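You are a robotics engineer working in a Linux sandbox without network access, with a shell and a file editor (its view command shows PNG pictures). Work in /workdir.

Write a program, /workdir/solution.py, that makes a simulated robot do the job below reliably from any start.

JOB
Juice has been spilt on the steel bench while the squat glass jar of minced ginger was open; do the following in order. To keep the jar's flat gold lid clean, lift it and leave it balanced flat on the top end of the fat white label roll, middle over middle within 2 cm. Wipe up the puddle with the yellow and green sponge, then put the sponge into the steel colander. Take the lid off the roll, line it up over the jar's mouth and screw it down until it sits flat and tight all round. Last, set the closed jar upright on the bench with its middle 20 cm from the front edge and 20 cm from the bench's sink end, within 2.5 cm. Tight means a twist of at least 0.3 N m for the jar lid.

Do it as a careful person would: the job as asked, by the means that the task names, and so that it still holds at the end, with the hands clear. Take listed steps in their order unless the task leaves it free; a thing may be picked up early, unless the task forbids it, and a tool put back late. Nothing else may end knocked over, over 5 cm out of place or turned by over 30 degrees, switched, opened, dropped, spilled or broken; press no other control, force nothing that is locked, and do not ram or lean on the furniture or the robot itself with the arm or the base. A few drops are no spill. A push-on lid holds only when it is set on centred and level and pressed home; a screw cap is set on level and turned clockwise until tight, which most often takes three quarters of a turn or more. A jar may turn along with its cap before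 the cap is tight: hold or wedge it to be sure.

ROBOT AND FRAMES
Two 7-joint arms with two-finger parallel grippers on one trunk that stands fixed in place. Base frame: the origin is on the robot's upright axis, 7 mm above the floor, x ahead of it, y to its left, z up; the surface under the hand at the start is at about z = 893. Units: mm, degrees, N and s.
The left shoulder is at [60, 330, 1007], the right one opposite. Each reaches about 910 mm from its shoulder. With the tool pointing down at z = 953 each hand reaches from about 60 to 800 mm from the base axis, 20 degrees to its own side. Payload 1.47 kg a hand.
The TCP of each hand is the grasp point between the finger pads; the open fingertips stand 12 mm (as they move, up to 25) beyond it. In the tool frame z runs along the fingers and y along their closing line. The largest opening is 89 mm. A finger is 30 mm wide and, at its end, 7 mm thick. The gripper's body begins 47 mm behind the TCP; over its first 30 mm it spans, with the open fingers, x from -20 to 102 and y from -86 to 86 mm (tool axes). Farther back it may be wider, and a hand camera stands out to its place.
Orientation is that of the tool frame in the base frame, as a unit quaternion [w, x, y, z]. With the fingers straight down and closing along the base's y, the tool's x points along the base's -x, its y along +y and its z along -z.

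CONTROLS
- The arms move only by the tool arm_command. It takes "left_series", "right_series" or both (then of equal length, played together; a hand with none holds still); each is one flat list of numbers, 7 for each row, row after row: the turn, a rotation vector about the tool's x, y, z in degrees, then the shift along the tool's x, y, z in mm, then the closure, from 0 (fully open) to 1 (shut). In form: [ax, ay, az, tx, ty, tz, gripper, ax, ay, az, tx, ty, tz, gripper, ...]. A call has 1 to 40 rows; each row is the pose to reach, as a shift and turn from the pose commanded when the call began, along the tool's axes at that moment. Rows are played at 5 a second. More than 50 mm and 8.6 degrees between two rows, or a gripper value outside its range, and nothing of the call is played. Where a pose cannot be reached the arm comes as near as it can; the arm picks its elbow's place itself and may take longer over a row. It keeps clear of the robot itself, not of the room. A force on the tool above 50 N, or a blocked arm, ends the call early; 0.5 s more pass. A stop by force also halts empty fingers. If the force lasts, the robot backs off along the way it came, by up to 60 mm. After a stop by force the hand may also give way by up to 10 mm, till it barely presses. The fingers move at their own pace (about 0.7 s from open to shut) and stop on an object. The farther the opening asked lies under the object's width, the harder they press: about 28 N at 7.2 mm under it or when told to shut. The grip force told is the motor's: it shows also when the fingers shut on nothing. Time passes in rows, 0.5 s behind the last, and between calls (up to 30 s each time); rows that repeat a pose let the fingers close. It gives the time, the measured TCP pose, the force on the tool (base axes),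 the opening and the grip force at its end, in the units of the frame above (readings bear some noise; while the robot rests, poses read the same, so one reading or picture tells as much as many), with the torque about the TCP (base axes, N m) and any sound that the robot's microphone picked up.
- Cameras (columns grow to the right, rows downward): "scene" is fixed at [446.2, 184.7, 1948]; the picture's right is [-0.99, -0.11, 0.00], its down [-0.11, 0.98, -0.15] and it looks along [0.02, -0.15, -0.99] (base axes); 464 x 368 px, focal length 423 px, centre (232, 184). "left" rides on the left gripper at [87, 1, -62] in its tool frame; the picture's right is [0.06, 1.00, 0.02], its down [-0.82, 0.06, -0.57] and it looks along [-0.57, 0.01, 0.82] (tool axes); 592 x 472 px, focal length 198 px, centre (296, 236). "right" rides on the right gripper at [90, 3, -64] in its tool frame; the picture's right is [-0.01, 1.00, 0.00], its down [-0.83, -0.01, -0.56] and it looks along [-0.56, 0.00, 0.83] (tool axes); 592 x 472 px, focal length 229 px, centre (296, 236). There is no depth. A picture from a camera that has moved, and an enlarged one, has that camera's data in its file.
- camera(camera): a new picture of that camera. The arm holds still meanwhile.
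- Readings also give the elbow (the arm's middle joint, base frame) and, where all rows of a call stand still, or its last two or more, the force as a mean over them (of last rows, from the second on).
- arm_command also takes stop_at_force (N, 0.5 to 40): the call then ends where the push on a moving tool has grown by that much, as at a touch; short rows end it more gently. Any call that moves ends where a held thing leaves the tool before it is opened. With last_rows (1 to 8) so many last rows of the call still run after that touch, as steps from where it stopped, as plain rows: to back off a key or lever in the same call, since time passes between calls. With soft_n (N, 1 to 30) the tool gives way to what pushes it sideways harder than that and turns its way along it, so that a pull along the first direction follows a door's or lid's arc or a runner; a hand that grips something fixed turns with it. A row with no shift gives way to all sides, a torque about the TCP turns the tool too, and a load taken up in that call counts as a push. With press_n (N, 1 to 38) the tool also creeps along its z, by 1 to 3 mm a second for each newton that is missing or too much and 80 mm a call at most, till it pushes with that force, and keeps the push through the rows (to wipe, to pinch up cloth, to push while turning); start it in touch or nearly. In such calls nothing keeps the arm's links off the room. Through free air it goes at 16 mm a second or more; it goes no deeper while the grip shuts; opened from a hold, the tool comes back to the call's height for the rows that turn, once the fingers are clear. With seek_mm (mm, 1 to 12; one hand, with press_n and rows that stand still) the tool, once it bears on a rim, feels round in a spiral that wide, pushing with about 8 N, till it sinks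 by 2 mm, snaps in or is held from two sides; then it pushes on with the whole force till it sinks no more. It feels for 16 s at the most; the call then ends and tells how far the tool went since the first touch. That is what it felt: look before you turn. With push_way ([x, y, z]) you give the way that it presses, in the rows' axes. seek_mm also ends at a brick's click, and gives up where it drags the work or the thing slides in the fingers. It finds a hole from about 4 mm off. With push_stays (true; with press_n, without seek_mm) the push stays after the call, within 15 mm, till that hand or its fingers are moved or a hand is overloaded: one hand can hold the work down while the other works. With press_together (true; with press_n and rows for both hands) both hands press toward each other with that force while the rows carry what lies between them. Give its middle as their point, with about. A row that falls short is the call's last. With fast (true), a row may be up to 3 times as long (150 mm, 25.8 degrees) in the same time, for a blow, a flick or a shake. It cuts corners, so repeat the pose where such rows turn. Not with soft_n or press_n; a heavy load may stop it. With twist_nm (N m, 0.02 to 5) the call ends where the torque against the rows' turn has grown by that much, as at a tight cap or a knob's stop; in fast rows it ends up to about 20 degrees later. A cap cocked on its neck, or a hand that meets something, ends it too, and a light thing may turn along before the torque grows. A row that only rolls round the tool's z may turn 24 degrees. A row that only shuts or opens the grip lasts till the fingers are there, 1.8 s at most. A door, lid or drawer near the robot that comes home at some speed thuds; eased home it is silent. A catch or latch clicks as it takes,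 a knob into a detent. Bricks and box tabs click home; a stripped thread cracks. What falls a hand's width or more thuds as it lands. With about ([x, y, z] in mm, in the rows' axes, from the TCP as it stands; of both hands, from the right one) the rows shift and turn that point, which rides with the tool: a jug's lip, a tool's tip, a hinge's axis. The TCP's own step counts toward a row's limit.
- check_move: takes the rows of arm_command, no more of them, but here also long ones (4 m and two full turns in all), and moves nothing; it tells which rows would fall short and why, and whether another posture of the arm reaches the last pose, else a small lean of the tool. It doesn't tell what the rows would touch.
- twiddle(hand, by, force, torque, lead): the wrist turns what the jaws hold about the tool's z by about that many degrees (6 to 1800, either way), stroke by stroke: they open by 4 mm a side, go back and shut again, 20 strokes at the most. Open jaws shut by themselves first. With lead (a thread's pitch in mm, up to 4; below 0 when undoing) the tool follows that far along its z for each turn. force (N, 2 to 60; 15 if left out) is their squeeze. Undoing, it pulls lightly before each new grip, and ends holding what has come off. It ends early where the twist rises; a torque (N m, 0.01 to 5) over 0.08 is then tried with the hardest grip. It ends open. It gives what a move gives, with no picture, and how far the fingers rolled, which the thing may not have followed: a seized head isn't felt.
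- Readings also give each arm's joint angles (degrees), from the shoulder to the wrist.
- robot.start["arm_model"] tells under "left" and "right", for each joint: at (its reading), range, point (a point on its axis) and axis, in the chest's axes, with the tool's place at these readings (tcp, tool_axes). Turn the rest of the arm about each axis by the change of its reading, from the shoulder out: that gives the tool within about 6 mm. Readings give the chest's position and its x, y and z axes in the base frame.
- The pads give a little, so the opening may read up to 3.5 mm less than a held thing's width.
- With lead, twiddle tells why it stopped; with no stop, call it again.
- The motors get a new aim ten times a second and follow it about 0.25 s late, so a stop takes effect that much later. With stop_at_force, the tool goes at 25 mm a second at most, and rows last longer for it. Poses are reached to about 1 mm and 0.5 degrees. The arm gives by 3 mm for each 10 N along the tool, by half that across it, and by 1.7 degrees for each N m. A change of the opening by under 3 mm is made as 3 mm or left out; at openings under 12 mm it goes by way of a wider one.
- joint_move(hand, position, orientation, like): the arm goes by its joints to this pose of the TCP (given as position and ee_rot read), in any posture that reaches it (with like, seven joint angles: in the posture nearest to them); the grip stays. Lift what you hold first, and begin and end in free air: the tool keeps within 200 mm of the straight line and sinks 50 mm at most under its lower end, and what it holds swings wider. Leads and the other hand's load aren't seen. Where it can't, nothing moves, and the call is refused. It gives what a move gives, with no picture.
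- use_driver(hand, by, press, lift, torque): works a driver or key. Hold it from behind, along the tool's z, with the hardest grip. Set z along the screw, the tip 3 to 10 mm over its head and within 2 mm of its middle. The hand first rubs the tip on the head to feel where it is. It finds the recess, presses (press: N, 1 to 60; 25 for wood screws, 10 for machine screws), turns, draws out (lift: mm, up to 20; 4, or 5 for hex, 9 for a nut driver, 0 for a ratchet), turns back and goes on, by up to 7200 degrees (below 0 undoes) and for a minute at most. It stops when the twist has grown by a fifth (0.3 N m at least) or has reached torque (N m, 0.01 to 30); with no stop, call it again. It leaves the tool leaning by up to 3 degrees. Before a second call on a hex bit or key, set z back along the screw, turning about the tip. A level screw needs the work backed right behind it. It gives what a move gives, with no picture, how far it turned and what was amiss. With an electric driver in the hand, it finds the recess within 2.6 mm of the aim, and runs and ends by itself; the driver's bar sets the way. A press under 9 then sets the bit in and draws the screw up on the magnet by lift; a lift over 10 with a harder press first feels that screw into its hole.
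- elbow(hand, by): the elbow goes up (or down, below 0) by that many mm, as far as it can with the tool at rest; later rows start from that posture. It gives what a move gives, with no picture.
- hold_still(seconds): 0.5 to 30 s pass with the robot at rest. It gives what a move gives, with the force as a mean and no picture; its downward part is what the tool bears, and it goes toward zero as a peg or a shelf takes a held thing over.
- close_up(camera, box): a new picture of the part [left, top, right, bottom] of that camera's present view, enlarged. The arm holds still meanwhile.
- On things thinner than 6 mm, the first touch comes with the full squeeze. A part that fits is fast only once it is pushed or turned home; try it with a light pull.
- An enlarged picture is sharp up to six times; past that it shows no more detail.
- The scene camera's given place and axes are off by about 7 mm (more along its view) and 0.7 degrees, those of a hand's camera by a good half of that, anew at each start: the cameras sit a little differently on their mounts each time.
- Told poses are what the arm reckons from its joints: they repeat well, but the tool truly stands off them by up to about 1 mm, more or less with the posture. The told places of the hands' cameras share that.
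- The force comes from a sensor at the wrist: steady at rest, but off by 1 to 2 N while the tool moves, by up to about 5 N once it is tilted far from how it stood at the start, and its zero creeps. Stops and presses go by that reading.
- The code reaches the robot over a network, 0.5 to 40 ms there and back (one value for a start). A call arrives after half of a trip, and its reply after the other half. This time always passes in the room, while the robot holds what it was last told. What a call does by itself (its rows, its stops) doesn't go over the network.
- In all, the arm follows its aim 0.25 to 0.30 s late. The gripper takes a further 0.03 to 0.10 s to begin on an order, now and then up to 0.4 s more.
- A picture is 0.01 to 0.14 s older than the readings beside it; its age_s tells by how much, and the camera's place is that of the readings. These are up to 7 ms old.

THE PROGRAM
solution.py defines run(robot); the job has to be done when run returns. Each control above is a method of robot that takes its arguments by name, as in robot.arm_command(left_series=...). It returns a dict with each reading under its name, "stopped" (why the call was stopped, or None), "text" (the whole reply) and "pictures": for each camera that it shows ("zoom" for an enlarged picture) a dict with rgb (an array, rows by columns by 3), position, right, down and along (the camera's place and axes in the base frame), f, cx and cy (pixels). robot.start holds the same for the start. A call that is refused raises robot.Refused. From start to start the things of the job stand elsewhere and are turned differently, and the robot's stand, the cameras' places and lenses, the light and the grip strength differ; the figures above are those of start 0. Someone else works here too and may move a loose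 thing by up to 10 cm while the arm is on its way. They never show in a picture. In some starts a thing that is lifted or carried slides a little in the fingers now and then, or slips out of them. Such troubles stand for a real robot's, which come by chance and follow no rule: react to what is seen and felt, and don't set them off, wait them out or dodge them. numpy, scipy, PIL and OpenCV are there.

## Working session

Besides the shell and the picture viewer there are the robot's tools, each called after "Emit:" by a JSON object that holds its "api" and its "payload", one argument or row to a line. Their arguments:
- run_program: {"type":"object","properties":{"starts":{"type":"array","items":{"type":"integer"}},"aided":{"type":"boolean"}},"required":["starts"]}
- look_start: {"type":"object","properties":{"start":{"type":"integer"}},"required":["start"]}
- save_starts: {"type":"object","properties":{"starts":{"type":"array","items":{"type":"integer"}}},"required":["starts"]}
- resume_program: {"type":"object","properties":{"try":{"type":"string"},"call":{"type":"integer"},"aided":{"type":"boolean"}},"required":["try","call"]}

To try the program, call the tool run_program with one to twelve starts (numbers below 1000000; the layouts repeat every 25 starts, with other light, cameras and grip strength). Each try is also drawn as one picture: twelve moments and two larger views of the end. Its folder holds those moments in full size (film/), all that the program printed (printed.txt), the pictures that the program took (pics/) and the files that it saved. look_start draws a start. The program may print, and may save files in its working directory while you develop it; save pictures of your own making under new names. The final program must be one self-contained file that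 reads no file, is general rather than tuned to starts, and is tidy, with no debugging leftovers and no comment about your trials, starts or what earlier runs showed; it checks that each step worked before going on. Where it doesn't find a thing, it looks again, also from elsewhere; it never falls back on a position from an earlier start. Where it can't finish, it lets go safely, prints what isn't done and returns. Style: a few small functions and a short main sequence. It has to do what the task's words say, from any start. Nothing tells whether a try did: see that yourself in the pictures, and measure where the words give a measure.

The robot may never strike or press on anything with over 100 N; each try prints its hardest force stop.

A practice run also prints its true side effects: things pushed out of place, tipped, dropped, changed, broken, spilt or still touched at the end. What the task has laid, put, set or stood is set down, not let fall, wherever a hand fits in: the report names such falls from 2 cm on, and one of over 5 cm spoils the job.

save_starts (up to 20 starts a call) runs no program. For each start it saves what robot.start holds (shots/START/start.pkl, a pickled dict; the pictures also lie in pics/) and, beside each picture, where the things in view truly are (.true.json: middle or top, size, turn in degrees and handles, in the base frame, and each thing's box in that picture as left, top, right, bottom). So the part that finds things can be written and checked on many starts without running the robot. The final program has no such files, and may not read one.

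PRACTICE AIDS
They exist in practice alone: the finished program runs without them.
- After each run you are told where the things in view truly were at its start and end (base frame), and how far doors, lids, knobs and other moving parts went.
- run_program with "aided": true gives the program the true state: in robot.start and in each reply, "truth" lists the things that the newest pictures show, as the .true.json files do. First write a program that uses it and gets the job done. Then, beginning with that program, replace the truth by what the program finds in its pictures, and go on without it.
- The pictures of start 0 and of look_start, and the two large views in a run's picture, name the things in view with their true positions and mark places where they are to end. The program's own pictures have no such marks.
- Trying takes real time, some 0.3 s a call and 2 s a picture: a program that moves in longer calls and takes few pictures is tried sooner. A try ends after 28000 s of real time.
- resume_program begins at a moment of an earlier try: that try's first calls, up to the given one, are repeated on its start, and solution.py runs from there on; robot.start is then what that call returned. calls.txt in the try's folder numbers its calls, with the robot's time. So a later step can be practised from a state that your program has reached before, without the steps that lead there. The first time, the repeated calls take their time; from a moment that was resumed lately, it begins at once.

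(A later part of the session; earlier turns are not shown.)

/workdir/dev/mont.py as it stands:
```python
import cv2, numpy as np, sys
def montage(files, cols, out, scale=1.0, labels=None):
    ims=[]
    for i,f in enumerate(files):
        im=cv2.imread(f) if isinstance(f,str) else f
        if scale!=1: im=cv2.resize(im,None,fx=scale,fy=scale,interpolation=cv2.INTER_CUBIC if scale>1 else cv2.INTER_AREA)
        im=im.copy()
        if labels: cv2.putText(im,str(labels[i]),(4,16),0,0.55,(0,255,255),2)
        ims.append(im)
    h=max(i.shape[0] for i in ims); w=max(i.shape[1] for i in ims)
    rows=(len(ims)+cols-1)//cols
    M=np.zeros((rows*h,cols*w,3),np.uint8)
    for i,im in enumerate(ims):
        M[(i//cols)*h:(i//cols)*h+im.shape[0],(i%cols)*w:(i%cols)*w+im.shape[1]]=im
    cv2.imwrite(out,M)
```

View /workdir/view/a.png

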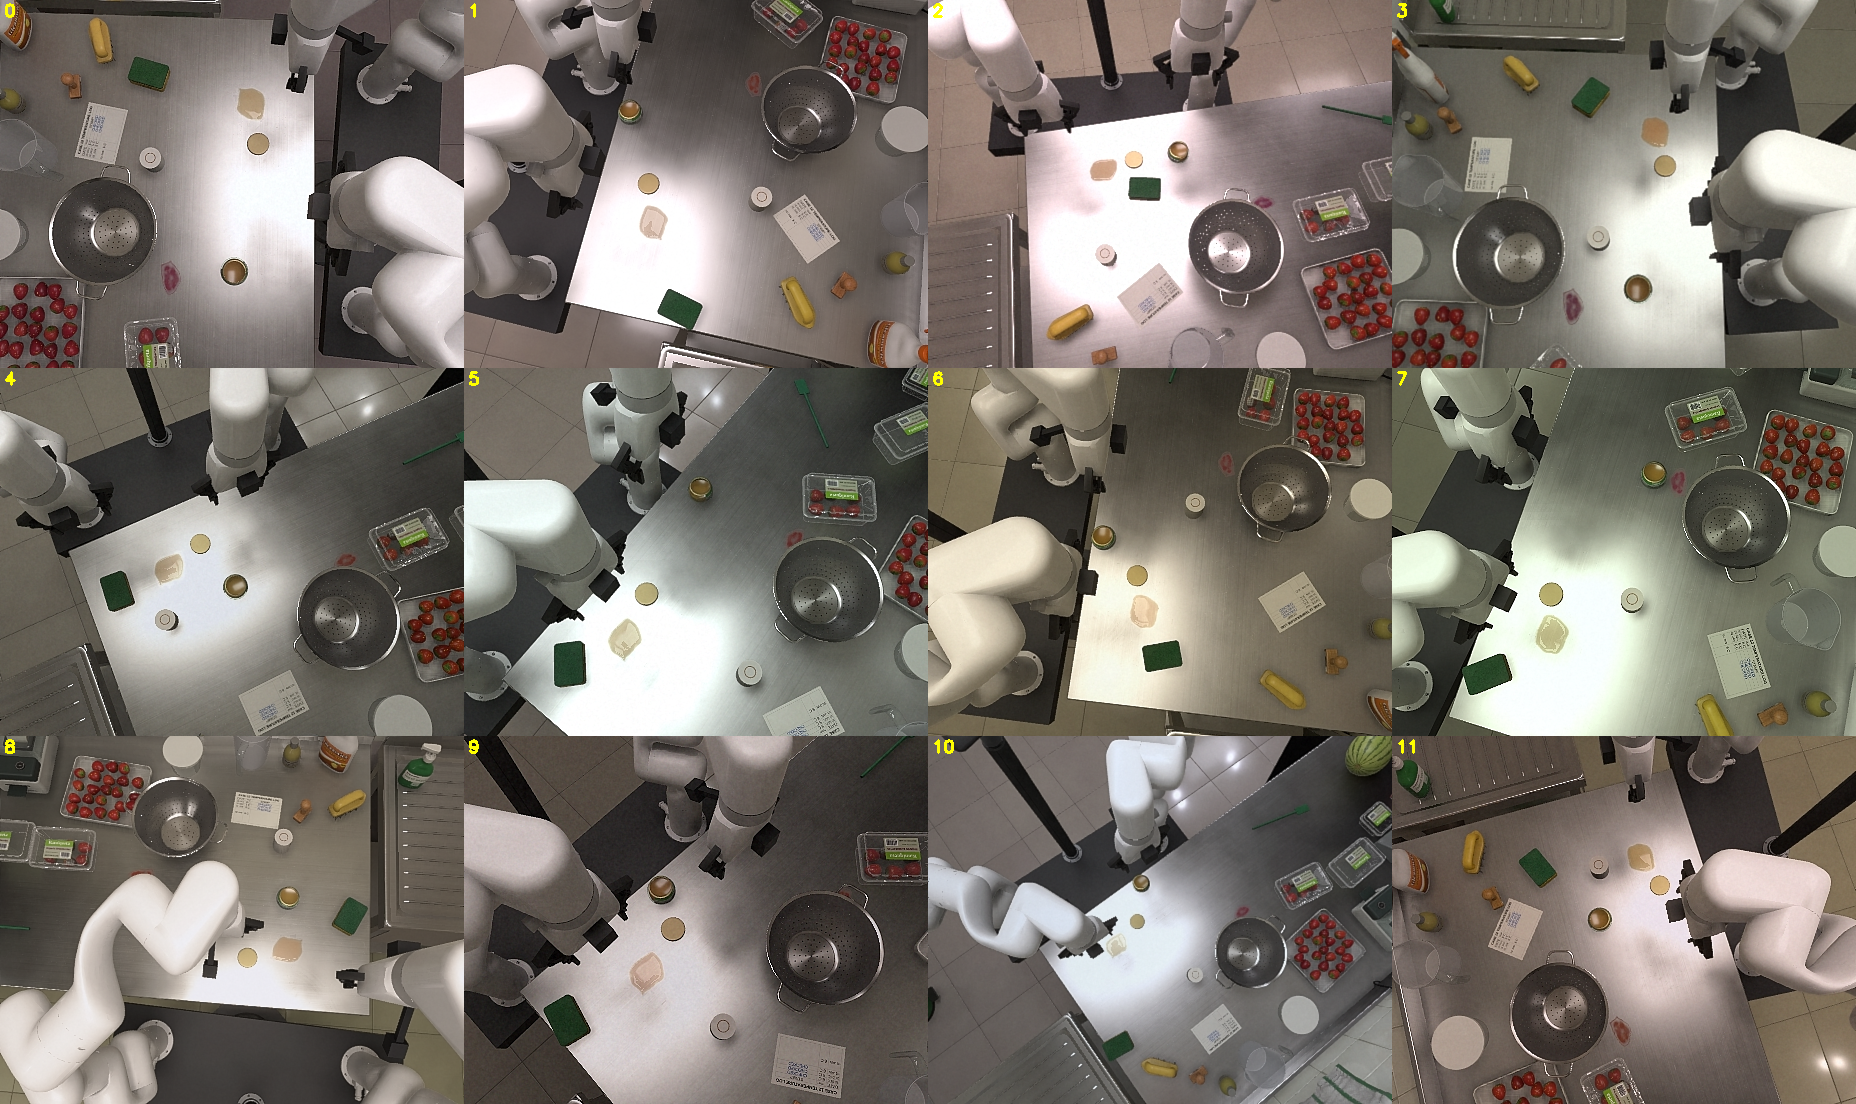

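View /workdir/view/b.png

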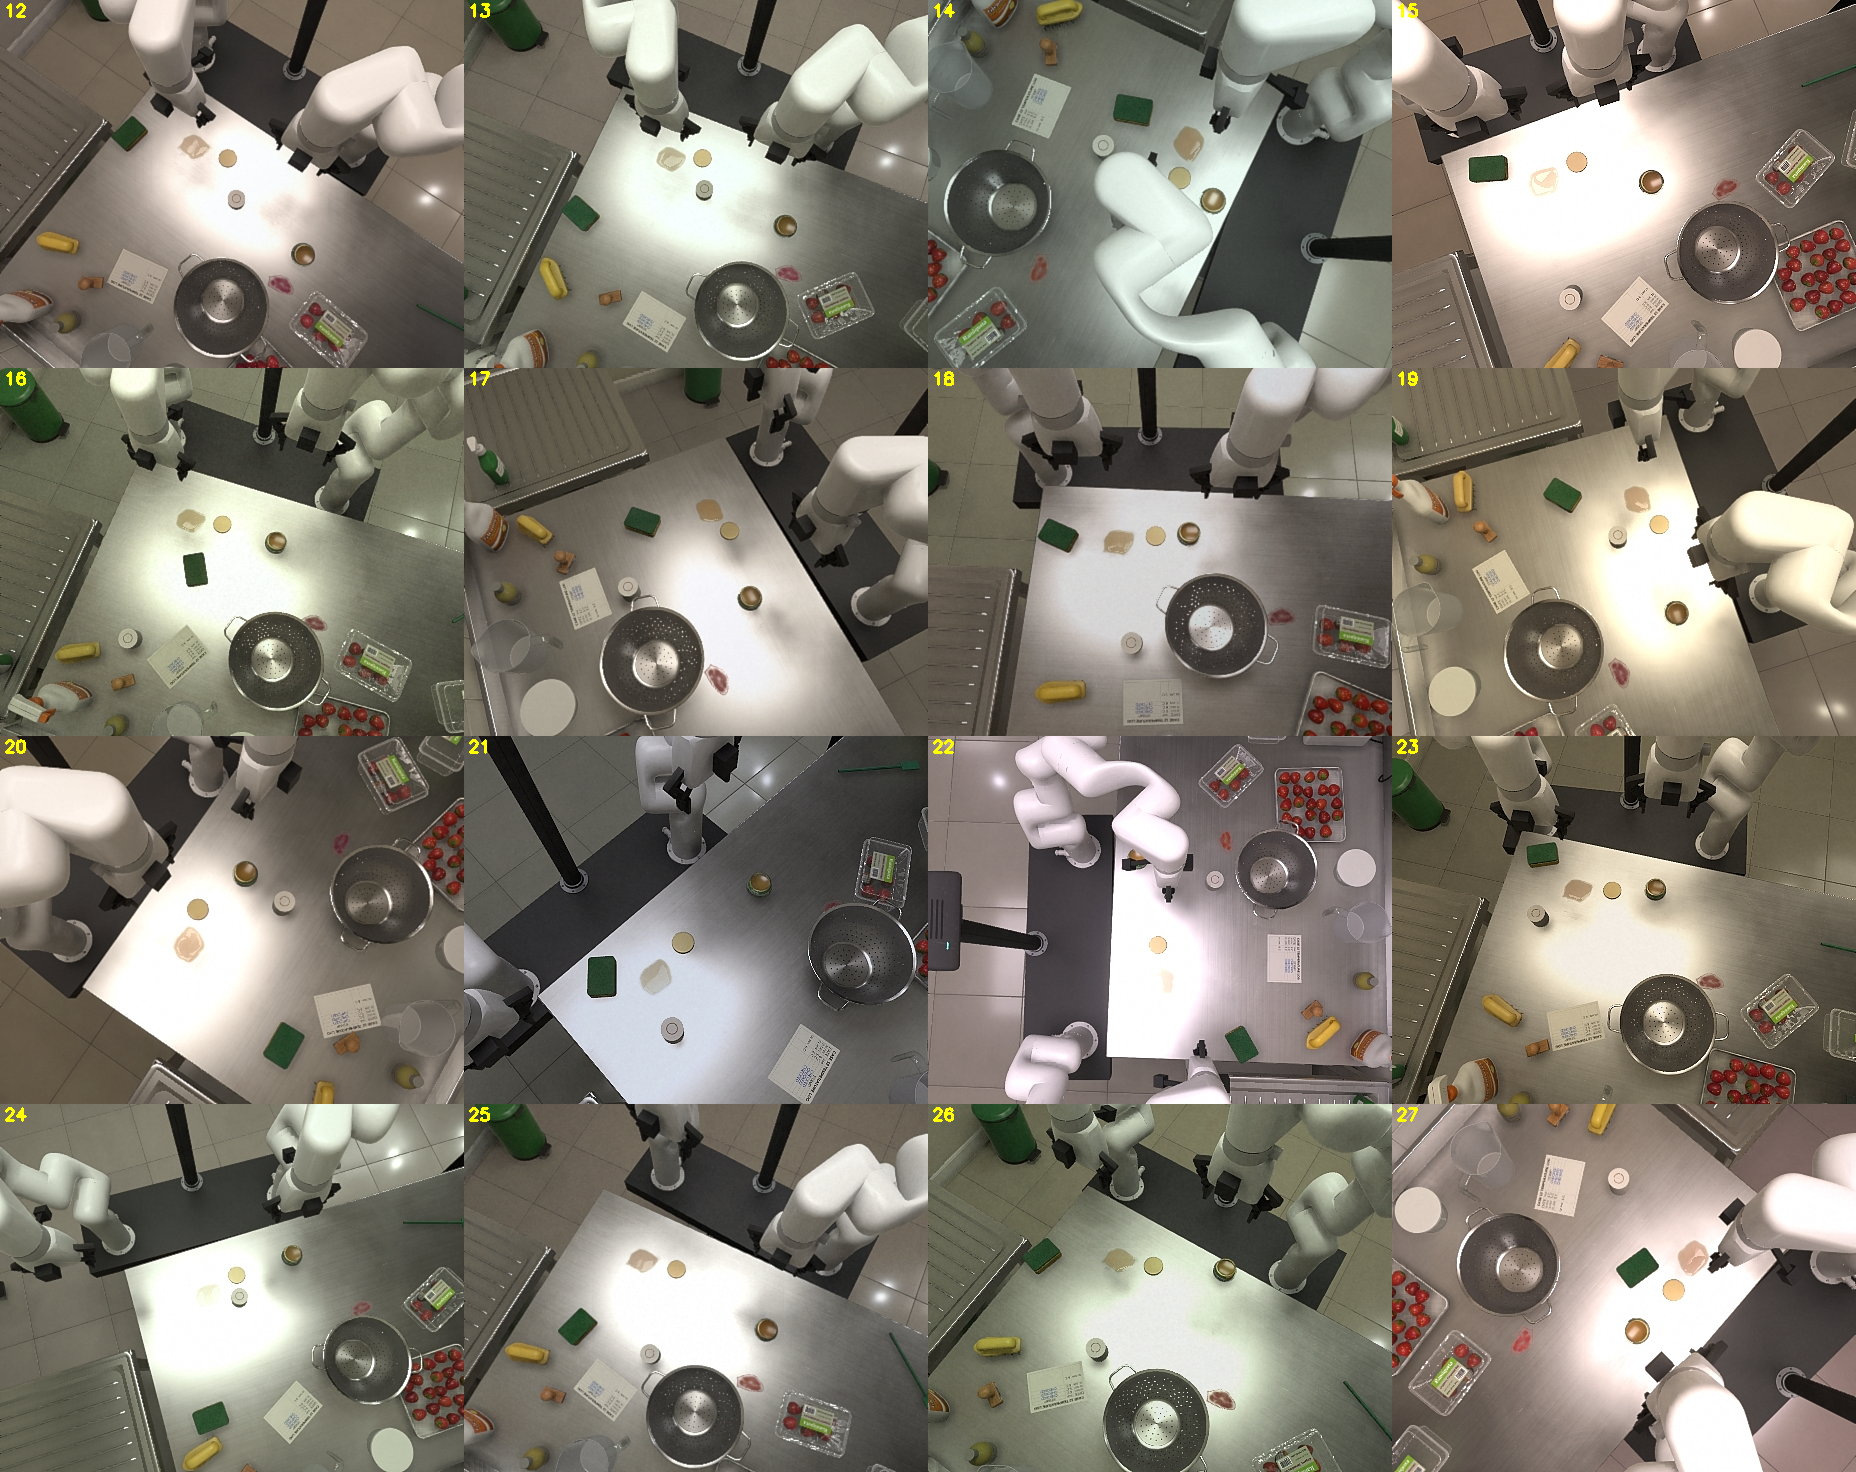

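```bash
cd /workdir && python3 -c "
import sys; sys.path.insert(0,'dev')
from mont import *
montage([f'shots/{i}/pics/000_right.png' for i in range(1,10)],3,'view/a.png',labels=range(1,10))
import pickle,json
np.set_printoptions(precision=1,suppress=True,linewidth=200)
for i in range(40):
    s=pickle.load(open(f'shots/{i}/start.pkl','rb'))
    th={}
    for c in ['scene','left','right']:
        for t in json.load(open(f'shots/{i}/pics/000_{c}.true.json'))['things']: th[t['name']]=t
    P=s['pictures']
    print(i,'L',s['left_position'],s['left_ee_rot'],'R',s['right_position'],s['right_ee_rot'],'f',P['left']['f'],P['right']['f'],P['scene']['f'],P['scene']['position'], th['jar lid']['size'],th['ginger jar']['size'][::2],th['full label roll']['size'][::2],th['packing bench']['top'][2])
"

```

```text
0 L [294.0, 127.3, 1308.8] [0.0, 0.0, 1.0, 0.0] R [362.5, -149.2, 1241.7] [0.001, 0.0, 1.0, -0.001] f 198.1 228.6 423.0 [ 446.2  184.7 1948. ] [57.0, 57.0, 11.0] [67.0, 48.0] [52.0, 62.0] 893.0
1 L [296.9, 120.4, 1260.7] [0.0, 0.0, 1.0, 0.0] R [290.0, -136.5, 1296.4] [-0.001, 0.0, 1.0, 0.0] f 220.6 218.0 404.2 [ 514.7 -289.5 1944.6] [57.0, 57.0, 11.0] [67.0, 48.0] [52.0, 62.0] 899.0
2 L [318.6, 227.9, 1266.2] [-0.001, -0.001, 1.0, 0.001] R [378.8, -100.1, 1215.3] [0.0, 0.0, 1.0, 0.0] f 198.7 232.2 350.0 [ 798.   117.6 1885.7] [57.0, 57.0, 11.0] [67.0, 48.0] [52.0, 62.0] 900.0
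3 L [292.7, 260.0, 1290.0] [0.001, -0.001, 1.0, -0.001] R [319.5, -24.5, 1216.4] [0.0, 0.0, 1.0, 0.0] f 223.2 190.3 412.2 [ 440.3  373.8 1922. ] [57.0, 57.0, 11.0] [67.0, 48.0] [52.0, 62.0] 902.0
4 L [384.7, 71.5, 1218.5] [0.0, 0.0, 1.0, 0.0] R [320.2, -225.5, 1218.4] [0.0, 0.0, 1.0, 0.0] f 232.1 234.9 351.0 [ 653.2  -65.6 1865. ] [57.0, 57.0, 11.0] [67.0, 48.0] [52.0, 62.0] 903.0
5 L [260.2, 187.4, 1307.6] [0.0, 0.0, 1.0, 0.0] R [317.7, -40.9, 1254.9] [0.0, 0.0, 1.0, 0.0] f 207.5 230.6 438.8 [ 569.7 -117.7 1924.6] [57.0, 57.0, 11.0] [67.0, 48.0] [52.0, 62.0] 892.0
6 L [300.6, 112.3, 1263.3] [0.0, -0.001, 1.0, 0.0] R [292.4, -132.0, 1280.4] [0.0, 0.001, 1.0, 0.0] f 221.6 202.9 383.7 [ 449.9 -207.7 1929.1] [57.0, 57.0, 11.0] [67.0, 48.0] [52.0, 62.0] 906.0
7 L [260.2, 187.1, 1281.6] [0.0, 0.0, 1.0, 0.0] R [317.7, -40.7, 1220.8] [0.0, 0.001, 1.0, 0.0] f 221.3 232.3 448.3 [ 557.4  -56.2 1970.5] [57.0, 57.0, 11.0] [67.0, 48.0] [52.0, 62.0] 906.0
8 L [366.7, 138.1, 1223.7] [0.0, 0.0, 1.0, 0.0] R [284.5, -147.7, 1311.8] [0.0, 0.002, 1.0, 0.002] f 214.9 203.0 354.3 [ 236.9   90.3 1933.7] [57.0, 57.0, 11.0] [67.0, 48.0] [52.0, 62.0] 909.0
9 L [356.5, 161.6, 1224.8] [0.001, 0.0, 1.0, 0.0] R [304.7, -99.0, 1256.7] [0.0, 0.0, 1.0, 0.0] f 197.5 214.8 426.6 [ 527.6 -116.  1874.4] [57.0, 57.0, 11.0] [67.0, 48.0] [52.0, 62.0] 908.0
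10 L [288.1, 140.0, 1290.5] [0.0, 0.0, 1.0, 0.0] R [382.1, -83.2, 1207.0] [0.003, 0.001, 1.0, -0.001] f 225.2 219.4 307.2 [ 561.2   16.9 2032.7] [57.0, 57.0, 11.0] [67.0, 48.0] [52.0, 62.0] 893.0
11 L [330.6, 209.7, 1246.7] [0.001, 0.001, 1.0, 0.001] R [380.3, -91.8, 1232.8] [0.0, -0.001, 1.0, 0.0] f 222.7 238.9 370.0 [ 465.5  284.2 1934.4] [57.0, 57.0, 11.0] [67.0, 48.0] [52.0, 62.0] 896.0
12 L [339.1, 195.0, 1240.6] [-0.001, 0.0, 1.0, 0.0] R [384.7, -73.1, 1212.2] [0.0, 0.0, 1.0, 0.0] f 218.1 206.2 331.1 [ 570.7  181.5 1899.1] [57.0, 57.0, 11.0] [67.0, 48.0] [52.0, 62.0] 898.0
13 L [352.6, 170.8, 1265.7] [0.0, 0.0, 1.0, 0.0] R [385.8, -66.3, 1210.3] [0.0, 0.0, 1.0, 0.0] f 236.5 195.4 358.5 [ 618.8  115.7 1961.2] [57.0, 57.0, 11.0] [67.0, 48.0] [52.0, 62.0] 895.0
14 L [379.7, 98.2, 1222.8] [0.0, 0.0, 1.0, 0.001] R [296.0, -122.4, 1285.8] [0.0, 0.0, 1.0, 0.0] f 190.2 224.8 424.3 [ 314.5  146.7 1968.2] [57.0, 57.0, 11.0] [67.0, 48.0] [52.0, 62.0] 908.0
15 L [307.8, 89.2, 1292.1] [0.0, 0.0, 1.0, 0.0] R [300.3, -111.2, 1302.6] [0.0, 0.0, 1.0, 0.0] f 209.6 208.9 390.4 [ 538.9   47.3 1961.6] [57.0, 57.0, 11.0] [67.0, 48.0] [52.0, 62.0] 907.0
16 L [263.2, 182.9, 1296.6] [0.0, 0.0, 1.0, 0.0] R [376.5, -107.6, 1216.1] [0.0, 0.0, 1.0, 0.0] f 213.4 217.8 358.3 [ 704.6  195.3 1974.2] [57.0, 57.0, 11.0] [67.0, 48.0] [52.0, 62.0] 901.0
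17 L [347.2, 180.7, 1213.7] [0.0, 0.0, 1.0, 0.0] R [305.7, -97.5, 1291.9] [0.0, 0.0, 1.0, 0.0] f 229.0 232.1 374.8 [ 689.4  366.  1892.7] [57.0, 57.0, 11.0] [67.0, 48.0] [52.0, 62.0] 899.0
18 L [347.6, 179.7, 1233.1] [-0.001, -0.002, 1.0, 0.0] R [302.3, -107.0, 1254.9] [0.0, 0.0, 1.0, 0.0] f 191.3 200.8 352.4 [ 652.    53.5 1848.2] [57.0, 57.0, 11.0] [67.0, 48.0] [52.0, 62.0] 893.0
19 L [334.2, 203.0, 1213.7] [0.0, 0.003, 1.0, -0.001] R [382.4, -85.4, 1213.7] [0.0, 0.001, 1.0, 0.0] f 209.6 211.8 356.1 [ 525.3  262.5 1907.3] [57.0, 57.0, 11.0] [67.0, 48.0] [52.0, 62.0] 899.0
20 L [358.1, 159.7, 1263.9] [0.0, 0.0, 1.0, -0.001] R [305.4, -95.8, 1293.2] [0.001, 0.002, 1.0, 0.001] f 193.7 222.6 411.5 [ 546.1 -159.7 1959.5] [57.0, 57.0, 11.0] [67.0, 48.0] [52.0, 62.0] 904.0
21 L [260.8, 186.3, 1318.9] [0.001, 0.001, 1.0, 0.0] R [326.8, -329.7, 1229.7] [0.001, 0.0, 1.0, -0.001] f 206.5 192.2 427.7 [ 606.6 -184.9 1924.8] [57.0, 57.0, 11.0] [67.0, 48.0] [52.0, 62.0] 894.0
22 L [359.9, 154.7, 1210.4] [0.0, 0.001, 1.0, 0.0] R [434.0, -330.4, 1210.4] [0.0, 0.001, 1.0, 0.0] f 218.4 206.0 453.2 [ 356.3  -77.9 2310.6] [57.0, 57.0, 11.0] [67.0, 48.0] [52.0, 62.0] 896.0
23 L [299.1, 115.9, 1286.2] [-0.002, -0.003, 1.0, 0.0] R [360.0, -152.2, 1244.7] [0.001, -0.001, 1.0, 0.001] f 221.9 230.7 339.8 [ 736.9   81.5 1903.6] [57.0, 57.0, 11.0] [67.0, 48.0] [52.0, 62.0] 903.0
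24 L [337.1, 200.4, 1242.7] [-0.001, -0.001, 1.0, 0.001] R [327.2, -329.9, 1243.4] [0.0, 0.001, 1.0, -0.001] f 196.3 235.2 339.5 [ 637.3  -35.8 1976.1] [57.0, 57.0, 11.0] [67.0, 48.0] [52.0, 62.0] 900.0
25 L [351.2, 173.7, 1208.2] [0.001, 0.0, 1.0, 0.0] R [283.5, -149.6, 1300.9] [-0.001, 0.001, 1.0, 0.0] f 220.5 198.2 354.3 [ 688.7  156.1 1932.1] [57.0, 57.0, 11.0] [67.0, 48.0] [52.0, 62.0] 893.0
26 L [292.1, 132.0, 1314.7] [-0.001, -0.002, 1.0, 0.001] R [349.4, -175.8, 1253.1] [0.0, 0.0, 1.0, 0.0] f 197.1 238.3 381.0 [ 708.4  248.1 1935.5] [57.0, 57.0, 11.0] [67.0, 48.0] [52.0, 62.0] 899.0
27 L [238.7, 212.9, 1324.1] [0.0, 0.0, 1.0, 0.0] R [318.3, -35.0, 1215.5] [0.0, -0.001, 1.0, 0.0] f 217.2 210.5 419.1 [ 359.7  189.3 1982. ] [57.0, 57.0, 11.0] [67.0, 48.0] [52.0, 62.0] 900.0
28 L [314.6, 234.5, 1215.9] [0.0, 0.0, 1.0, 0.002] R [378.3, -101.4, 1217.1] [0.0, -0.002, 1.0, 0.0] f 217.5 211.9 368.3 [ 378.8  159.5 1932.5] [57.0, 57.0, 11.0] [67.0, 48.0] [52.0, 62.0] 902.0
29 L [379.2, 99.2, 1218.4] [0.0, -0.001, 1.0, 0.0] R [335.9, -201.9, 1246.2] [0.0, 0.0, 1.0, 0.0] f 230.7 235.6 399.9 [ 485.5  -96.2 1888.2] [57.0, 57.0, 11.0] [67.0, 48.0] [52.0, 62.0] 903.0
30 L [298.9, 253.5, 1272.8] [0.0, -0.001, 1.0, 0.0] R [319.7, -17.2, 1206.7] [0.0, 0.0, 1.0, 0.0] f 225.7 211.1 361.8 [ 607.8  -39.8 1917.8] [57.0, 57.0, 11.0] [67.0, 48.0] [52.0, 62.0] 892.0
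31 L [367.9, 136.0, 1221.1] [0.001, 0.0, 1.0, -0.001] R [279.5, -155.4, 1282.7] [0.0, -0.001, 1.0, -0.001] f 208.3 194.6 389.0 [ 378.7    2.  1968. ] [57.0, 57.0, 11.0] [67.0, 48.0] [52.0, 62.0] 906.0
32 L [262.4, 183.6, 1301.9] [0.0, 0.001, 1.0, 0.0] R [319.7, -23.8, 1267.1] [0.001, 0.001, 1.0, 0.0] f 211.1 219.9 345.7 [ 706.7  194.  1972.5] [57.0, 57.0, 11.0] [67.0, 48.0] [52.0, 62.0] 906.0
33 L [294.4, 126.5, 1294.7] [-0.001, 0.0, 1.0, 0.0] R [344.3, -187.1, 1222.9] [-0.002, 0.0, 1.0, -0.002] f 212.1 218.8 344.8 [ 689.1  215.7 1921. ] [57.0, 57.0, 11.0] [67.0, 48.0] [52.0, 62.0] 909.0
34 L [350.4, 175.6, 1253.5] [0.001, 0.0, 1.0, 0.001] R [367.7, -135.7, 1253.1] [0.0, 0.0, 1.0, 0.0] f 214.7 210.1 505.5 [  19.1  251.6 2196.5] [57.0, 57.0, 11.0] [67.0, 48.0] [52.0, 62.0] 908.0
35 L [289.0, 138.1, 1315.5] [0.001, 0.0, 1.0, 0.001] R [313.3, -67.3, 1237.0] [0.0, 0.0, 1.0, 0.0] f 238.0 195.4 399.7 [ 659.6  322.9 1995.7] [57.0, 57.0, 11.0] [67.0, 48.0] [52.0, 62.0] 893.0
36 L [282.0, 153.4, 1317.0] [-0.002, -0.002, 1.0, 0.0] R [369.3, -131.1, 1211.5] [0.001, 0.0, 1.0, 0.001] f 197.5 201.9 443.3 [ 417.2  108.8 1974.7] [57.0, 57.0, 11.0] [67.0, 48.0] [52.0, 62.0] 896.0
37 L [278.9, 158.7, 1299.2] [0.001, -0.001, 1.0, 0.0] R [374.2, -116.1, 1213.4] [0.001, 0.002, 1.0, 0.001] f 232.3 225.9 336.7 [ 700.3   73.8 1922.9] [57.0, 57.0, 11.0] [67.0, 48.0] [52.0, 62.0] 898.0
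38 L [321.2, 224.3, 1245.2] [0.0, -0.001, 1.0, 0.0] R [384.8, -71.0, 1210.0] [0.0, 0.0, 1.0, 0.0] f 210.2 217.8 368.4 [ 549.6  299.  1926.2] [57.0, 57.0, 11.0] [67.0, 48.0] [52.0, 62.0] 895.0
39 L [365.0, 142.1, 1223.1] [-0.001, -0.003, 1.0, 0.0] R [359.8, -154.9, 1244.0] [0.0, -0.001, 1.0, -0.001] f 226.8 195.5 341.7 [ 730.6  170.2 1891.2] [57.0, 57.0, 11.0] [67.0, 48.0] [52.0, 62.0] 908.0
```

View /workdir/view/a.png

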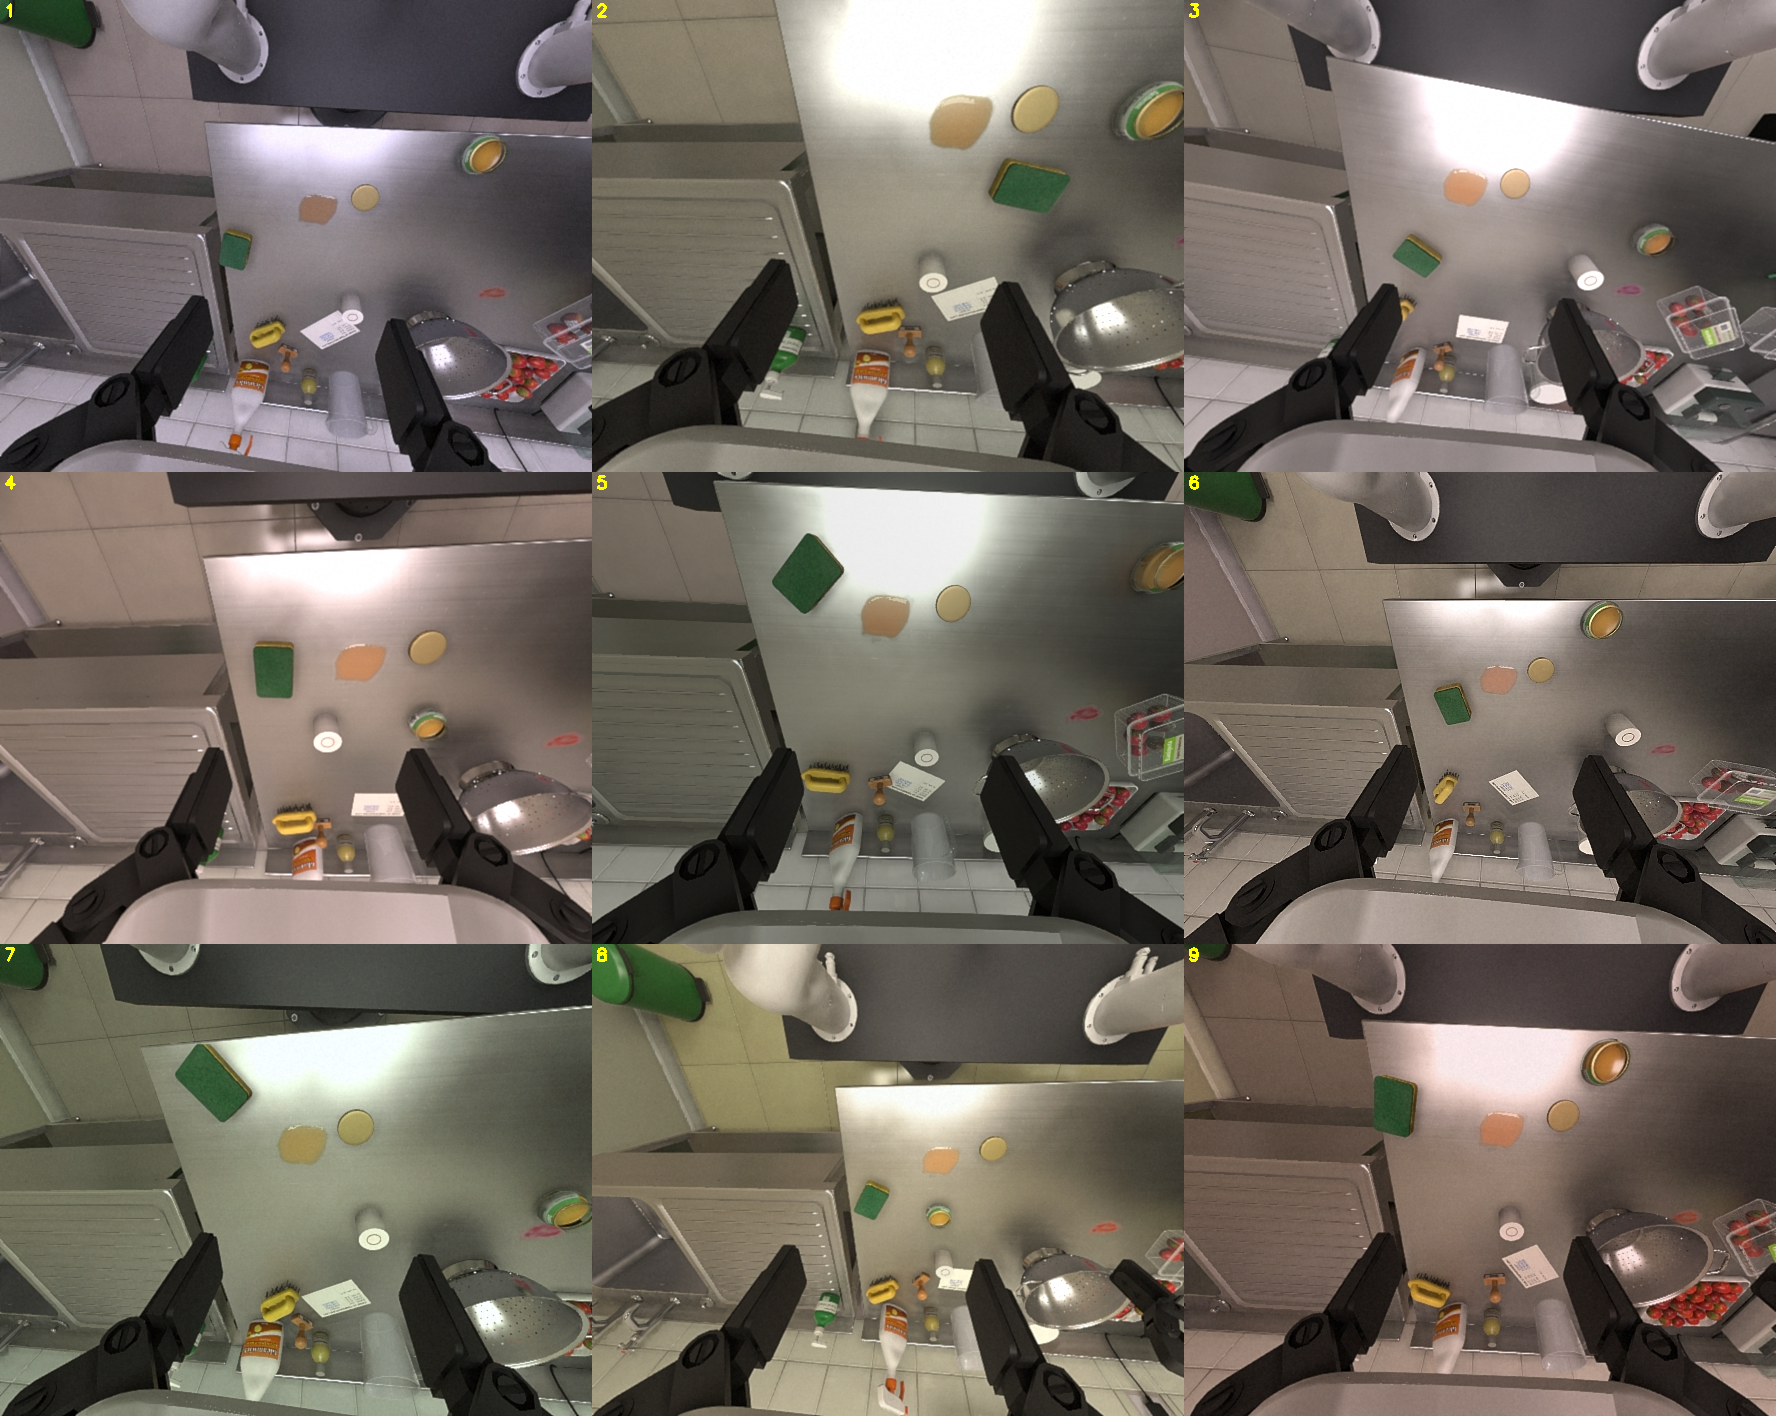

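```bash
cd /workdir && cat > dev/truth.py <<'EOF'
import json,pickle,numpy as np
def load(i):
    s=pickle.load(open(f'/workdir/shots/{i}/start.pkl','rb'))
    th={}
    for c in ['scene','left','right']:
        for t in json.load(open(f'/workdir/shots/{i}/pics/000_{c}.true.json'))['things']: th[t['name']]=t
    return s,th
def bench(th):
    b=th['packing bench']; a=np.radians(b['yaw'])
    u=np.array([np.cos(a),np.sin(a)]); v=np.array([-np.sin(a),np.cos(a)])
    c=np.array(b['top'][:2])+800*u-410*v
    return c,v,-u,b['top'][2]
EOF
python3 -c "
import sys; sys.path.insert(0,'dev')
from truth import *
np.set_printoptions(precision=0,suppress=True,linewidth=200)
L=np.array([60,330]);R=np.array([60,-330])
for i in range(25):
    s,th=load(i)
    c,v,u,z=bench(th)
    o=f'{i:2d} corner {c} goal {c+200*u+200*v}'
    for n in ['jar lid','full label roll','sponge','colander','ginger jar']:
        p=np.array(th[n]['centre'][:2]); o+=f' | {n[-4:]} {p} L{np.linalg.norm(p-L):.0f} R{np.linalg.norm(p-R):.0f}'
    col=np.array(th['colander']['centre'][:2])
    o+=' dcol %.0f %.0f %.0f'%tuple(np.linalg.norm(np.array(th[n]['centre'][:2])-col) for n in ['full label roll','sponge','ginger jar'])
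    print(o.replace('.',''))
"
cat > dev/base.py <<'EOF'
import time, pickle
import numpy as np, cv2
from scipy.spatial.transform import Rotation as Rot
np.set_printoptions(precision=2, suppress=True, linewidth=200)
DOWN = np.diag([-1.0, 1.0, -1.0])
def ori(yaw, tilt=0.0):
    return Rot.from_euler('z', yaw, degrees=True).as_matrix() @ DOWN @ Rot.from_euler('y', tilt, degrees=True).as_matrix()
def quat2R(q): return Rot.from_quat([q[1], q[2], q[3], q[0]]).as_matrix()
class Hand:
    def __init__(s, robot, side):
        s.robot, s.side = robot, side
        s.read(robot.start); s.sync(); s.g = 0.0 if s.width > 85 else 1.0
    def read(s, r):
        s.last = r; k = s.side
        s.mp = np.array(r[k+'_position']); s.mR = quat2R(r[k+'_ee_rot'])
        s.force = np.array(r[k+'_force']); s.torque = np.array(r[k+'_torque'])
        s.width = r[k+'_gripper_width']; s.q = np.array(r[k+'_joint angles'])
    def sync(s): s.p, s.R = s.mp.copy(), s.mR.copy()
    def play(s, poses, tag='', **kw):
        for i in range(0, len(poses), 40):
            rows = []
            for p, R, g in poses[i:i+40]:
                rows += [*Rot.from_matrix(s.R.T @ R).as_rotvec(degrees=True), *(s.R.T @ (p - s.p)), g]
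            t = time.time()
            r = s.robot.arm_command(**{s.side+'_series': [float(x) for x in rows]}, **kw)
            s.read(r); s.p, s.R, s.g = np.array(p, float), R, g
            extra = [l for l in r['text'].split('\n') if not l.startswith(('left_', 'right_', 'chest', 'clock'))]
            print(f"{tag} {s.side} t={r['clock']} p={s.mp} err={s.mp-s.p} aerr={Rot.from_matrix(s.mR@s.R.T).as_rotvec(degrees=True)} F={s.force} T={s.torque} w={s.width} gf={r[s.side+'_grasp_force']} q={s.q} stop={r['stopped']} {extra}")
            if r['stopped'] or 'press_n' in kw:
                s.sync()
                if r['stopped']: break
        return r
    def go(s, p=None, R=None, g=None, step=45, tag='', hold=0, **kw):
        p = s.p if p is None else np.array(p, float); R = s.R if R is None else R; g = s.g if g is None else g
        rv = Rot.from_matrix(R @ s.R.T).as_rotvec()
        n = int(max(1, np.ceil(np.linalg.norm(p-s.p)/step), np.ceil(np.degrees(np.linalg.norm(rv))/8)))
        P = [(s.p+(p-s.p)*k/n, Rot.from_rotvec(rv*k/n).as_matrix() @ s.R, g) for k in range(1, n+1)]
        return s.play(P + [P[-1]]*hold, tag, **kw)
    def up(s, dz, **kw): return s.go(s.p+[0, 0, dz], **kw)
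    def spin(s, deg, dz=0, per=15, tag='', **kw):
        n = int(np.ceil(abs(deg)/per))
        return s.play([(s.p+[0, 0, dz*k/n], Rot.from_euler('z', deg*k/n, degrees=True).as_matrix() @ s.R, s.g) for k in range(1, n+1)], tag, **kw)
    def pic(s): return s.robot.camera(camera=s.side)['pictures'][s.side]
def truth(r):
    T = r['truth']
    return {t['name']: t for t in (T['things'] if isinstance(T, dict) else T)}
EOF
cat > dev/e1.py <<'EOF'
def run(robot):
    print(robot.start['truth'])
    th = truth(robot.start)
    L, R = Hand(robot, 'left'), Hand(robot, 'right')
    lid = np.array(th['jar lid']['centre']); zb = th['packing bench']['top'][2]
    t=time.time()
    r = L.go([330, 400, 1250], ori(60), tag='park')
    print(r.keys(), r['pictures'].keys(), r['text'], time.time()-t)
    R.go([lid[0], lid[1], zb+150], ori(0), tag='over')
    t=time.time(); R.pic(); print('pic', time.time()-t)
    R.go([lid[0], lid[1], zb+60], ori(0), tag='over'); R.pic()
    R.go([lid[0]+100, lid[1]+50, zb+60], ori(0), tag='free')
    for g in [0, 0.15, 0.25, 0.36, 0.5, 0.7, 1.0]:
        R.go([R.p[0], R.p[1], zb+35], ori(0), g=g, hold=4, tag=f'g{g}')
        r = R.up(-35, step=2, stop_at_force=3, tag='touch')
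        print('tip', g, R.width, R.mp[2]-zb)
    print(r['text'])
    R.go([R.p[0], R.p[1], zb+60], ori(0), g=0)
    print(robot.check_move(right_series=[0,0,0,-100,0,0,0, 0,0,0,-200,0,0,0, 0,0,0,-300,0,0,0]))
    R.go([lid[0], lid[1], zb+60], ori(0))
    R.go([lid[0], lid[1], zb+25], ori(0), g=0.1, stop_at_force=5)
    R.pic()
    R.go(g=1, tag='grip'); R.pic()
    R.up(100, tag='lift'); R.pic()
    robot.camera(camera='scene')
    L.pic()
EOF
cat dev/base.py dev/e1.py > solution.py
```

```text
 0 corner [ 296 -406] goal [ 481 -192] |  lid [404 -72] L529 R430 | roll [662   3] L685 R688 | onge [ 704 -223] L849 R653 | nder [732 189] L687 R849 |  jar [431 252] L379 R690 dcol 199 413 308
 1 corner [ 224 -344] goal [ 421 -141] |  lid [332 -26] L448 R408 | roll [625  -8] L658 R650 | onge [ 489 -315] L775 R429 | nder [691 224] L640 R840 |  jar [233 158] L244 R518 dcol 241 576 463
 2 corner [ 224 -253] goal [406 -36] |  lid [327  75] L369 R485 | roll [620 -16] L658 R642 | onge [431 102] L435 R569 | nder [637 319] L577 R868 |  jar [318 214] L283 R602 dcol 335 299 336
 3 corner [ 167 -274] goal [384 -92] |  lid [313  32] L391 R442 | roll [490 214] L445 R693 | onge [ 496 -170] L663 R464 | nder [680 244] L626 R845 |  jar [405 335] L345 R749 dcol 192 453 290
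 4 corner [ 257 -355] goal [ 454 -152] |  lid [372 -28] L475 R434 | roll [ 533 -187] L701 R494 | onge [ 406 -282] L703 R349 | nder [709 216] L659 R848 |  jar [524  11] L563 R576 dcol 440 583 276
 5 corner [ 167 -270] goal [367 -70] |  lid [292  62] L354 R456 | roll [596  51] L604 R658 | onge [ 260 -171] L539 R256 | nder [630 290] L571 R842 |  jar [228 369] L172 R719 dcol 241 591 410
 6 corner [ 261 -348] goal [ 458 -145] |  lid [370 -31] L476 R431 | roll [503 175] L469 R672 | onge [ 461 -230] L689 R413 | nder [719 219] L668 R858 |  jar [266  61] L339 R442 dcol 220 518 480
 7 corner [ 251 -297] goal [429 -78] |  lid [339  20] L417 R448 | roll [522  76] L527 R615 | onge [ 283 -200] L575 R258 | nder [668 326] L608 R894 |  jar [453 391] L398 R821 dcol 290 652 225
 8 corner [ 235 -270] goal [428 -63] |  lid [341  66] L386 R486 | roll [696   1] L716 R717 | onge [ 493 -214] L695 R448 | nder [693 310] L633 R900 |  jar [528 -33] L592 R554 dcol 309 561 381
 9 corner [ 179 -284] goal [386 -91] |  lid [304  44] L376 R447 | roll [538 -40] L604 R559 | onge [ 287 -263] L635 R237 | nder [577 215] L530 R751 |  jar [217  92] L285 R450 dcol 258 559 380
10 corner [ 233 -281] goal [426 -74] |  lid [348  55] L398 R481 | roll [629 112] L609 R721 | onge [ 673 -245] L840 R619 | nder [670 302] L611 R878 |  jar [237 150] L252 R512 dcol 194 547 459
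11 corner [ 223 -245] goal [408 -31] |  lid [325  75] L368 R484 | roll [483  -4] L539 R534 | onge [653 -41] L699 R660 | nder [647 354] L587 R901 |  jar [511 138] L490 R650 dcol 394 395 255
12 corner [ 231 -309] goal [ 435 -112] |  lid [358  15] L434 R456 | roll [453 112] L449 R591 | onge [ 466 -279] L732 R409 | nder [708 239] L654 R862 |  jar [474 359] L415 R804 dcol 285 572 263
13 corner [ 243 -305] goal [433 -95] |  lid [338  10] L424 R439 | roll [432  59] L460 R538 | onge [ 646 -243] L820 R592 | nder [685 278] L627 R872 |  jar [424 318] L364 R743 dcol 335 522 264
14 corner [ 173 -325] goal [ 392 -147] |  lid [331 -26] L447 R407 | roll [531 -28] L592 R560 | onge [ 502 -148] L651 R478 | nder [692 186] L648 R816 |  jar [234   1] L372 R374 dcol 268 384 494
15 corner [ 227 -338] goal [ 420 -131] |  lid [345 -13] L446 R426 | roll [ 674 -132] L768 R645 | onge [ 290 -240] L615 R247 | nder [682 262] L626 R859 |  jar [463 158] L438 R633 dcol 394 637 242
16 corner [ 243 -305] goal [428 -91] |  lid [354  22] L426 R459 | roll [773 -77] L821 R757 | onge [521   6] L563 R570 | nder [672 307] L612 R883 |  jar [349 198] L318 R602 dcol 397 337 341
17 corner [ 259 -343] goal [ 463 -146] |  lid [387 -36] L491 R440 | roll [720  15] L731 R745 | onge [ 609 -169] L742 R572 | nder [732 221] L681 R869 |  jar [435 173] L407 R627 dcol 206 409 301
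18 corner [ 193 -289] goal [400 -96] |  lid [332  30] L405 R451 | roll [627 -25] L669 R644 | onge [ 337 -243] L636 R290 | nder [583 176] L545 R728 |  jar [328 124] L338 R527 dcol 206 486 260
19 corner [ 221 -265] goal [428 -72] |  lid [346  40] L407 R468 | roll [472  44] L502 R556 | onge [ 584 -128] L696 R562 | nder [709 276] L651 R888 |  jar [387 291] L329 R702 dcol 332 423 322
20 corner [ 245 -362] goal [ 427 -145] |  lid [330 -43] L460 R394 | roll [499  99] L496 R614 | onge [ 708 -180] L825 R665 | nder [669 237] L616 R832 |  jar [371 106] L383 R536 dcol 219 419 326
21 corner [ 187 -266] goal [391 -69] |  lid [325  59] L379 R471 | roll [ 467 -112] L601 R462 | onge [ 252 -143] L510 R268 | nder [653 297] L594 R863 |  jar [356 311] L297 R706 dcol 449 595 297
22 corner [ 186 -337] goal [ 393 -144] |  lid [329 -13] L436 R416 | roll [504 184] L467 R679 | onge [ 583 -314] L830 R523 | nder [676 203] L629 R815 |  jar [265 261] L216 R626 dcol 173 525 415
23 corner [ 194 -317] goal [ 413 -139] |  lid [354  -6] L446 R438 | roll [ 473 -212] L681 R430 | onge [ 265 -243] L609 R223 | nder [728 189] L683 R846 |  jar [338 127] L344 R535 dcol 475 633 395
24 corner [ 259 -278] goal [452 -71] |  lid [361  53] L409 R487 | roll [441  38] L480 R530 | onge [ 758 -139] L841 R724 | nder [714 321] L654 R923 |  jar [349 243] L302 R642 dcol 393 462 373
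```

Emit:
{"api": "run_program", "payload": {
  "starts": [0],
  "aided": true
}}

```text
start 0: the program ran to its end; ended at 42 s after 31 calls; force stops 0; side effects: ginger jar/cap is still touched; sponge was laid on the spill, not wiped over it; picture: runs/003_start0/film.png
truly, at the start (base frame, mm): jar lid middle [404.0, -72.0, 899.0], turned -68.0 degrees; full label roll middle [662.0, 3.0, 924.0], turned 149.0 degrees; sponge middle [704.0, -223.0, 909.0]; colander middle [732.0, 189.0, 956.0], turned -94.0 degrees; ginger jar middle [431.0, 252.0, 917.0], turned -156.0 degrees; packing bench top [649.0, 421.0, 893.0], turned -86.0 degrees
truly, at the end (base frame, mm): jar lid middle [403.0, -72.0, 998.0], turned -68.0 degrees; full label roll middle [662.0, 3.0, 924.0], turned 149.0 degrees; sponge middle [704.0, -223.0, 909.0]; colander middle [732.0, 189.0, 956.0], turned -94.0 degrees; ginger jar middle [431.0, 252.0, 917.0], turned -156.0 degrees; packing bench top [649.0, 421.0, 893.0], turned -86.0 degrees; returned clamshell lid middle [595.0, 469.0, 963.0], turned to -0.0 degrees (shut 0.0, open 150.0); mouldy strawberry middle [570.0, 450.0, 910.0], turned -172.0 degrees; strawberry middle [586.0, 421.0, 912.0], turned 11.0 degrees; temperature log card middle [809.0, -59.0, 893.0], turned -96.0 degrees; strawberry middle [567.0, 515.0, 913.0], turned 13.0 degrees; returned clamshell middle [595.0, 469.0, 919.0], turned -78.0 degrees; strawberry middle [625.0, 422.0, 912.0], turned -166.0 degrees; strawberry middle [602.0, 515.0, 913.0], turned -169.0 degrees
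truly, parts that move: returned clamshell lid turns from 0 (shut) to 150 (open) degrees: -0 at the start, -0 to -0 on the way, -0 at the end
: [595.0, 469.0, 963.0], 'handles': [[538.0, 456.0, 953.0]], 'moves': 'turns', 'axis': [-0.21, 0.98, 0.0], 'pivot': [656.0, 482.0, 945.0], 'now': -0.0, 'shut_open': [0.0, 150.0]}, {'name': 'mouldy strawberry', 'centre': [570.0, 450.0, 910.0], 'size': [32.0, 32.0, 35.0], 'yaw': -172.0, 'tilt': 58, 'foot_top_z': [885.0, 935.0]}, {'name': 'rubber stamp', 'centre': [893.0, -172.0, 932.0], 'size': [62.0, 32.0, 78.0], 'yaw': -77.0, 'tilt': 0, 'foot_top_z': [893.0, 971.0], 'handles': [[893.0, -172.0, 954.0]]}, {'name': 'strawberry', 'centre': [586.0, 421.0, 912.0], 'size': [31.0, 31.0, 38.0], 'yaw': 11.0, 'tilt': 91, 'foot_top_z': [895.0, 930.0]}, {'name': 'strawberry', 'centre': [567.0, 515.0, 913.0], 'size': [34.0, 36.0, 38.0], 'yaw': 13.0, 'tilt': 97, 'foot_top_z': [890.0, 937.0]}, {'name': 'scrubbing brush', 'centre': [839.0, -297.0, 928.0], 'size': [124.0, 52.0, 69.0], 'yaw': -70.0, 'tilt': 0, 'foot_top_z': [893.0, 962.0], 'handles': [[836.0, -291.0, 953.0]]}, {'name': 'returned clamshell', 'centre': [595.0, 469.0, 919.0], 'size': [180.0, 120.0, 52.0], 'yaw': -78.0, 'tilt': 0, 'foot_top_z': [893.0, 945.0]}, {'name': 'strawberry', 'centre': [625.0, 422.0, 912.0], 'size': [33.0, 34.0, 37.0], 'yaw': -166.0, 'tilt': 93, 'foot_top_z': [891.0, 934.0]}, {'name': 'strawberry', 'centre': [602.0, 515.0, 913.0], 'size': [33.0, 34.0, 36.0], 'yaw': -169.0, 'tilt': 92, 'foot_top_z': [892.0, 934.0]}], 'pictures': {}}
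 right t=37.0 p=[403.6 -72.5 952.1] err=[-0.4 -0.5 -0.9] aerr=[ 0.   -0.23  0.23] F=[ 0.  -0.4  0.1] T=[0.06 0.02 0.  ] w=88.8 gf=0.1 q=[  57.1   -7.2  -19.5  127.    -2.9   59.7 -141. ] stop=None ["right joints allow a turn about the tool's z of: [320.0, -30.0]"]
 right t=39.0 p=[404.1 -72.6 917.8] err=[ 0.1 -0.6 -0.2] aerr=[ 0.   -0.23  0.23] F=[0.  0.  0.2] T=[ 0.01  0.01 -0.01] w=79.9 gf=0.1 q=[  56.7   -4.6  -19.6  130.3   -2.1   53.9 -141.7] stop=None ["right joints allow a turn about the tool's z of: [310.0, -30.0]"]
grip right t=40.8 p=[404.1 -72.6 918. ] err=[ 0.1 -0.6  0. ] aerr=[ 0.   -0.23  0.23] F=[-0.2 -0.2  0.2] T=[ 0.02 -0.03 -0.01] w=56.9 gf=28.4 q=[  56.7   -4.6  -19.6  130.3   -2.1   53.9 -141.7] stop=None ["right joints allow a turn about the tool's z of: [310.0, -30.0]"]
lift right t=42.0 p=[ 403.1  -72.6 1017.5] err=[-0.9 -0.6 -0.5] aerr=[-0.11 -0.11  0.11] F=[ 0.1 -0.3 -0.3] T=[0.05 0.03 0.  ] w=56.9 gf=27.4 q=[  56.1  -10.   -17.7  118.8   -3.4   70.7 -140.5] stop=None ["right joints allow a turn about the tool's z of: [320.0, -30.0]"]
```

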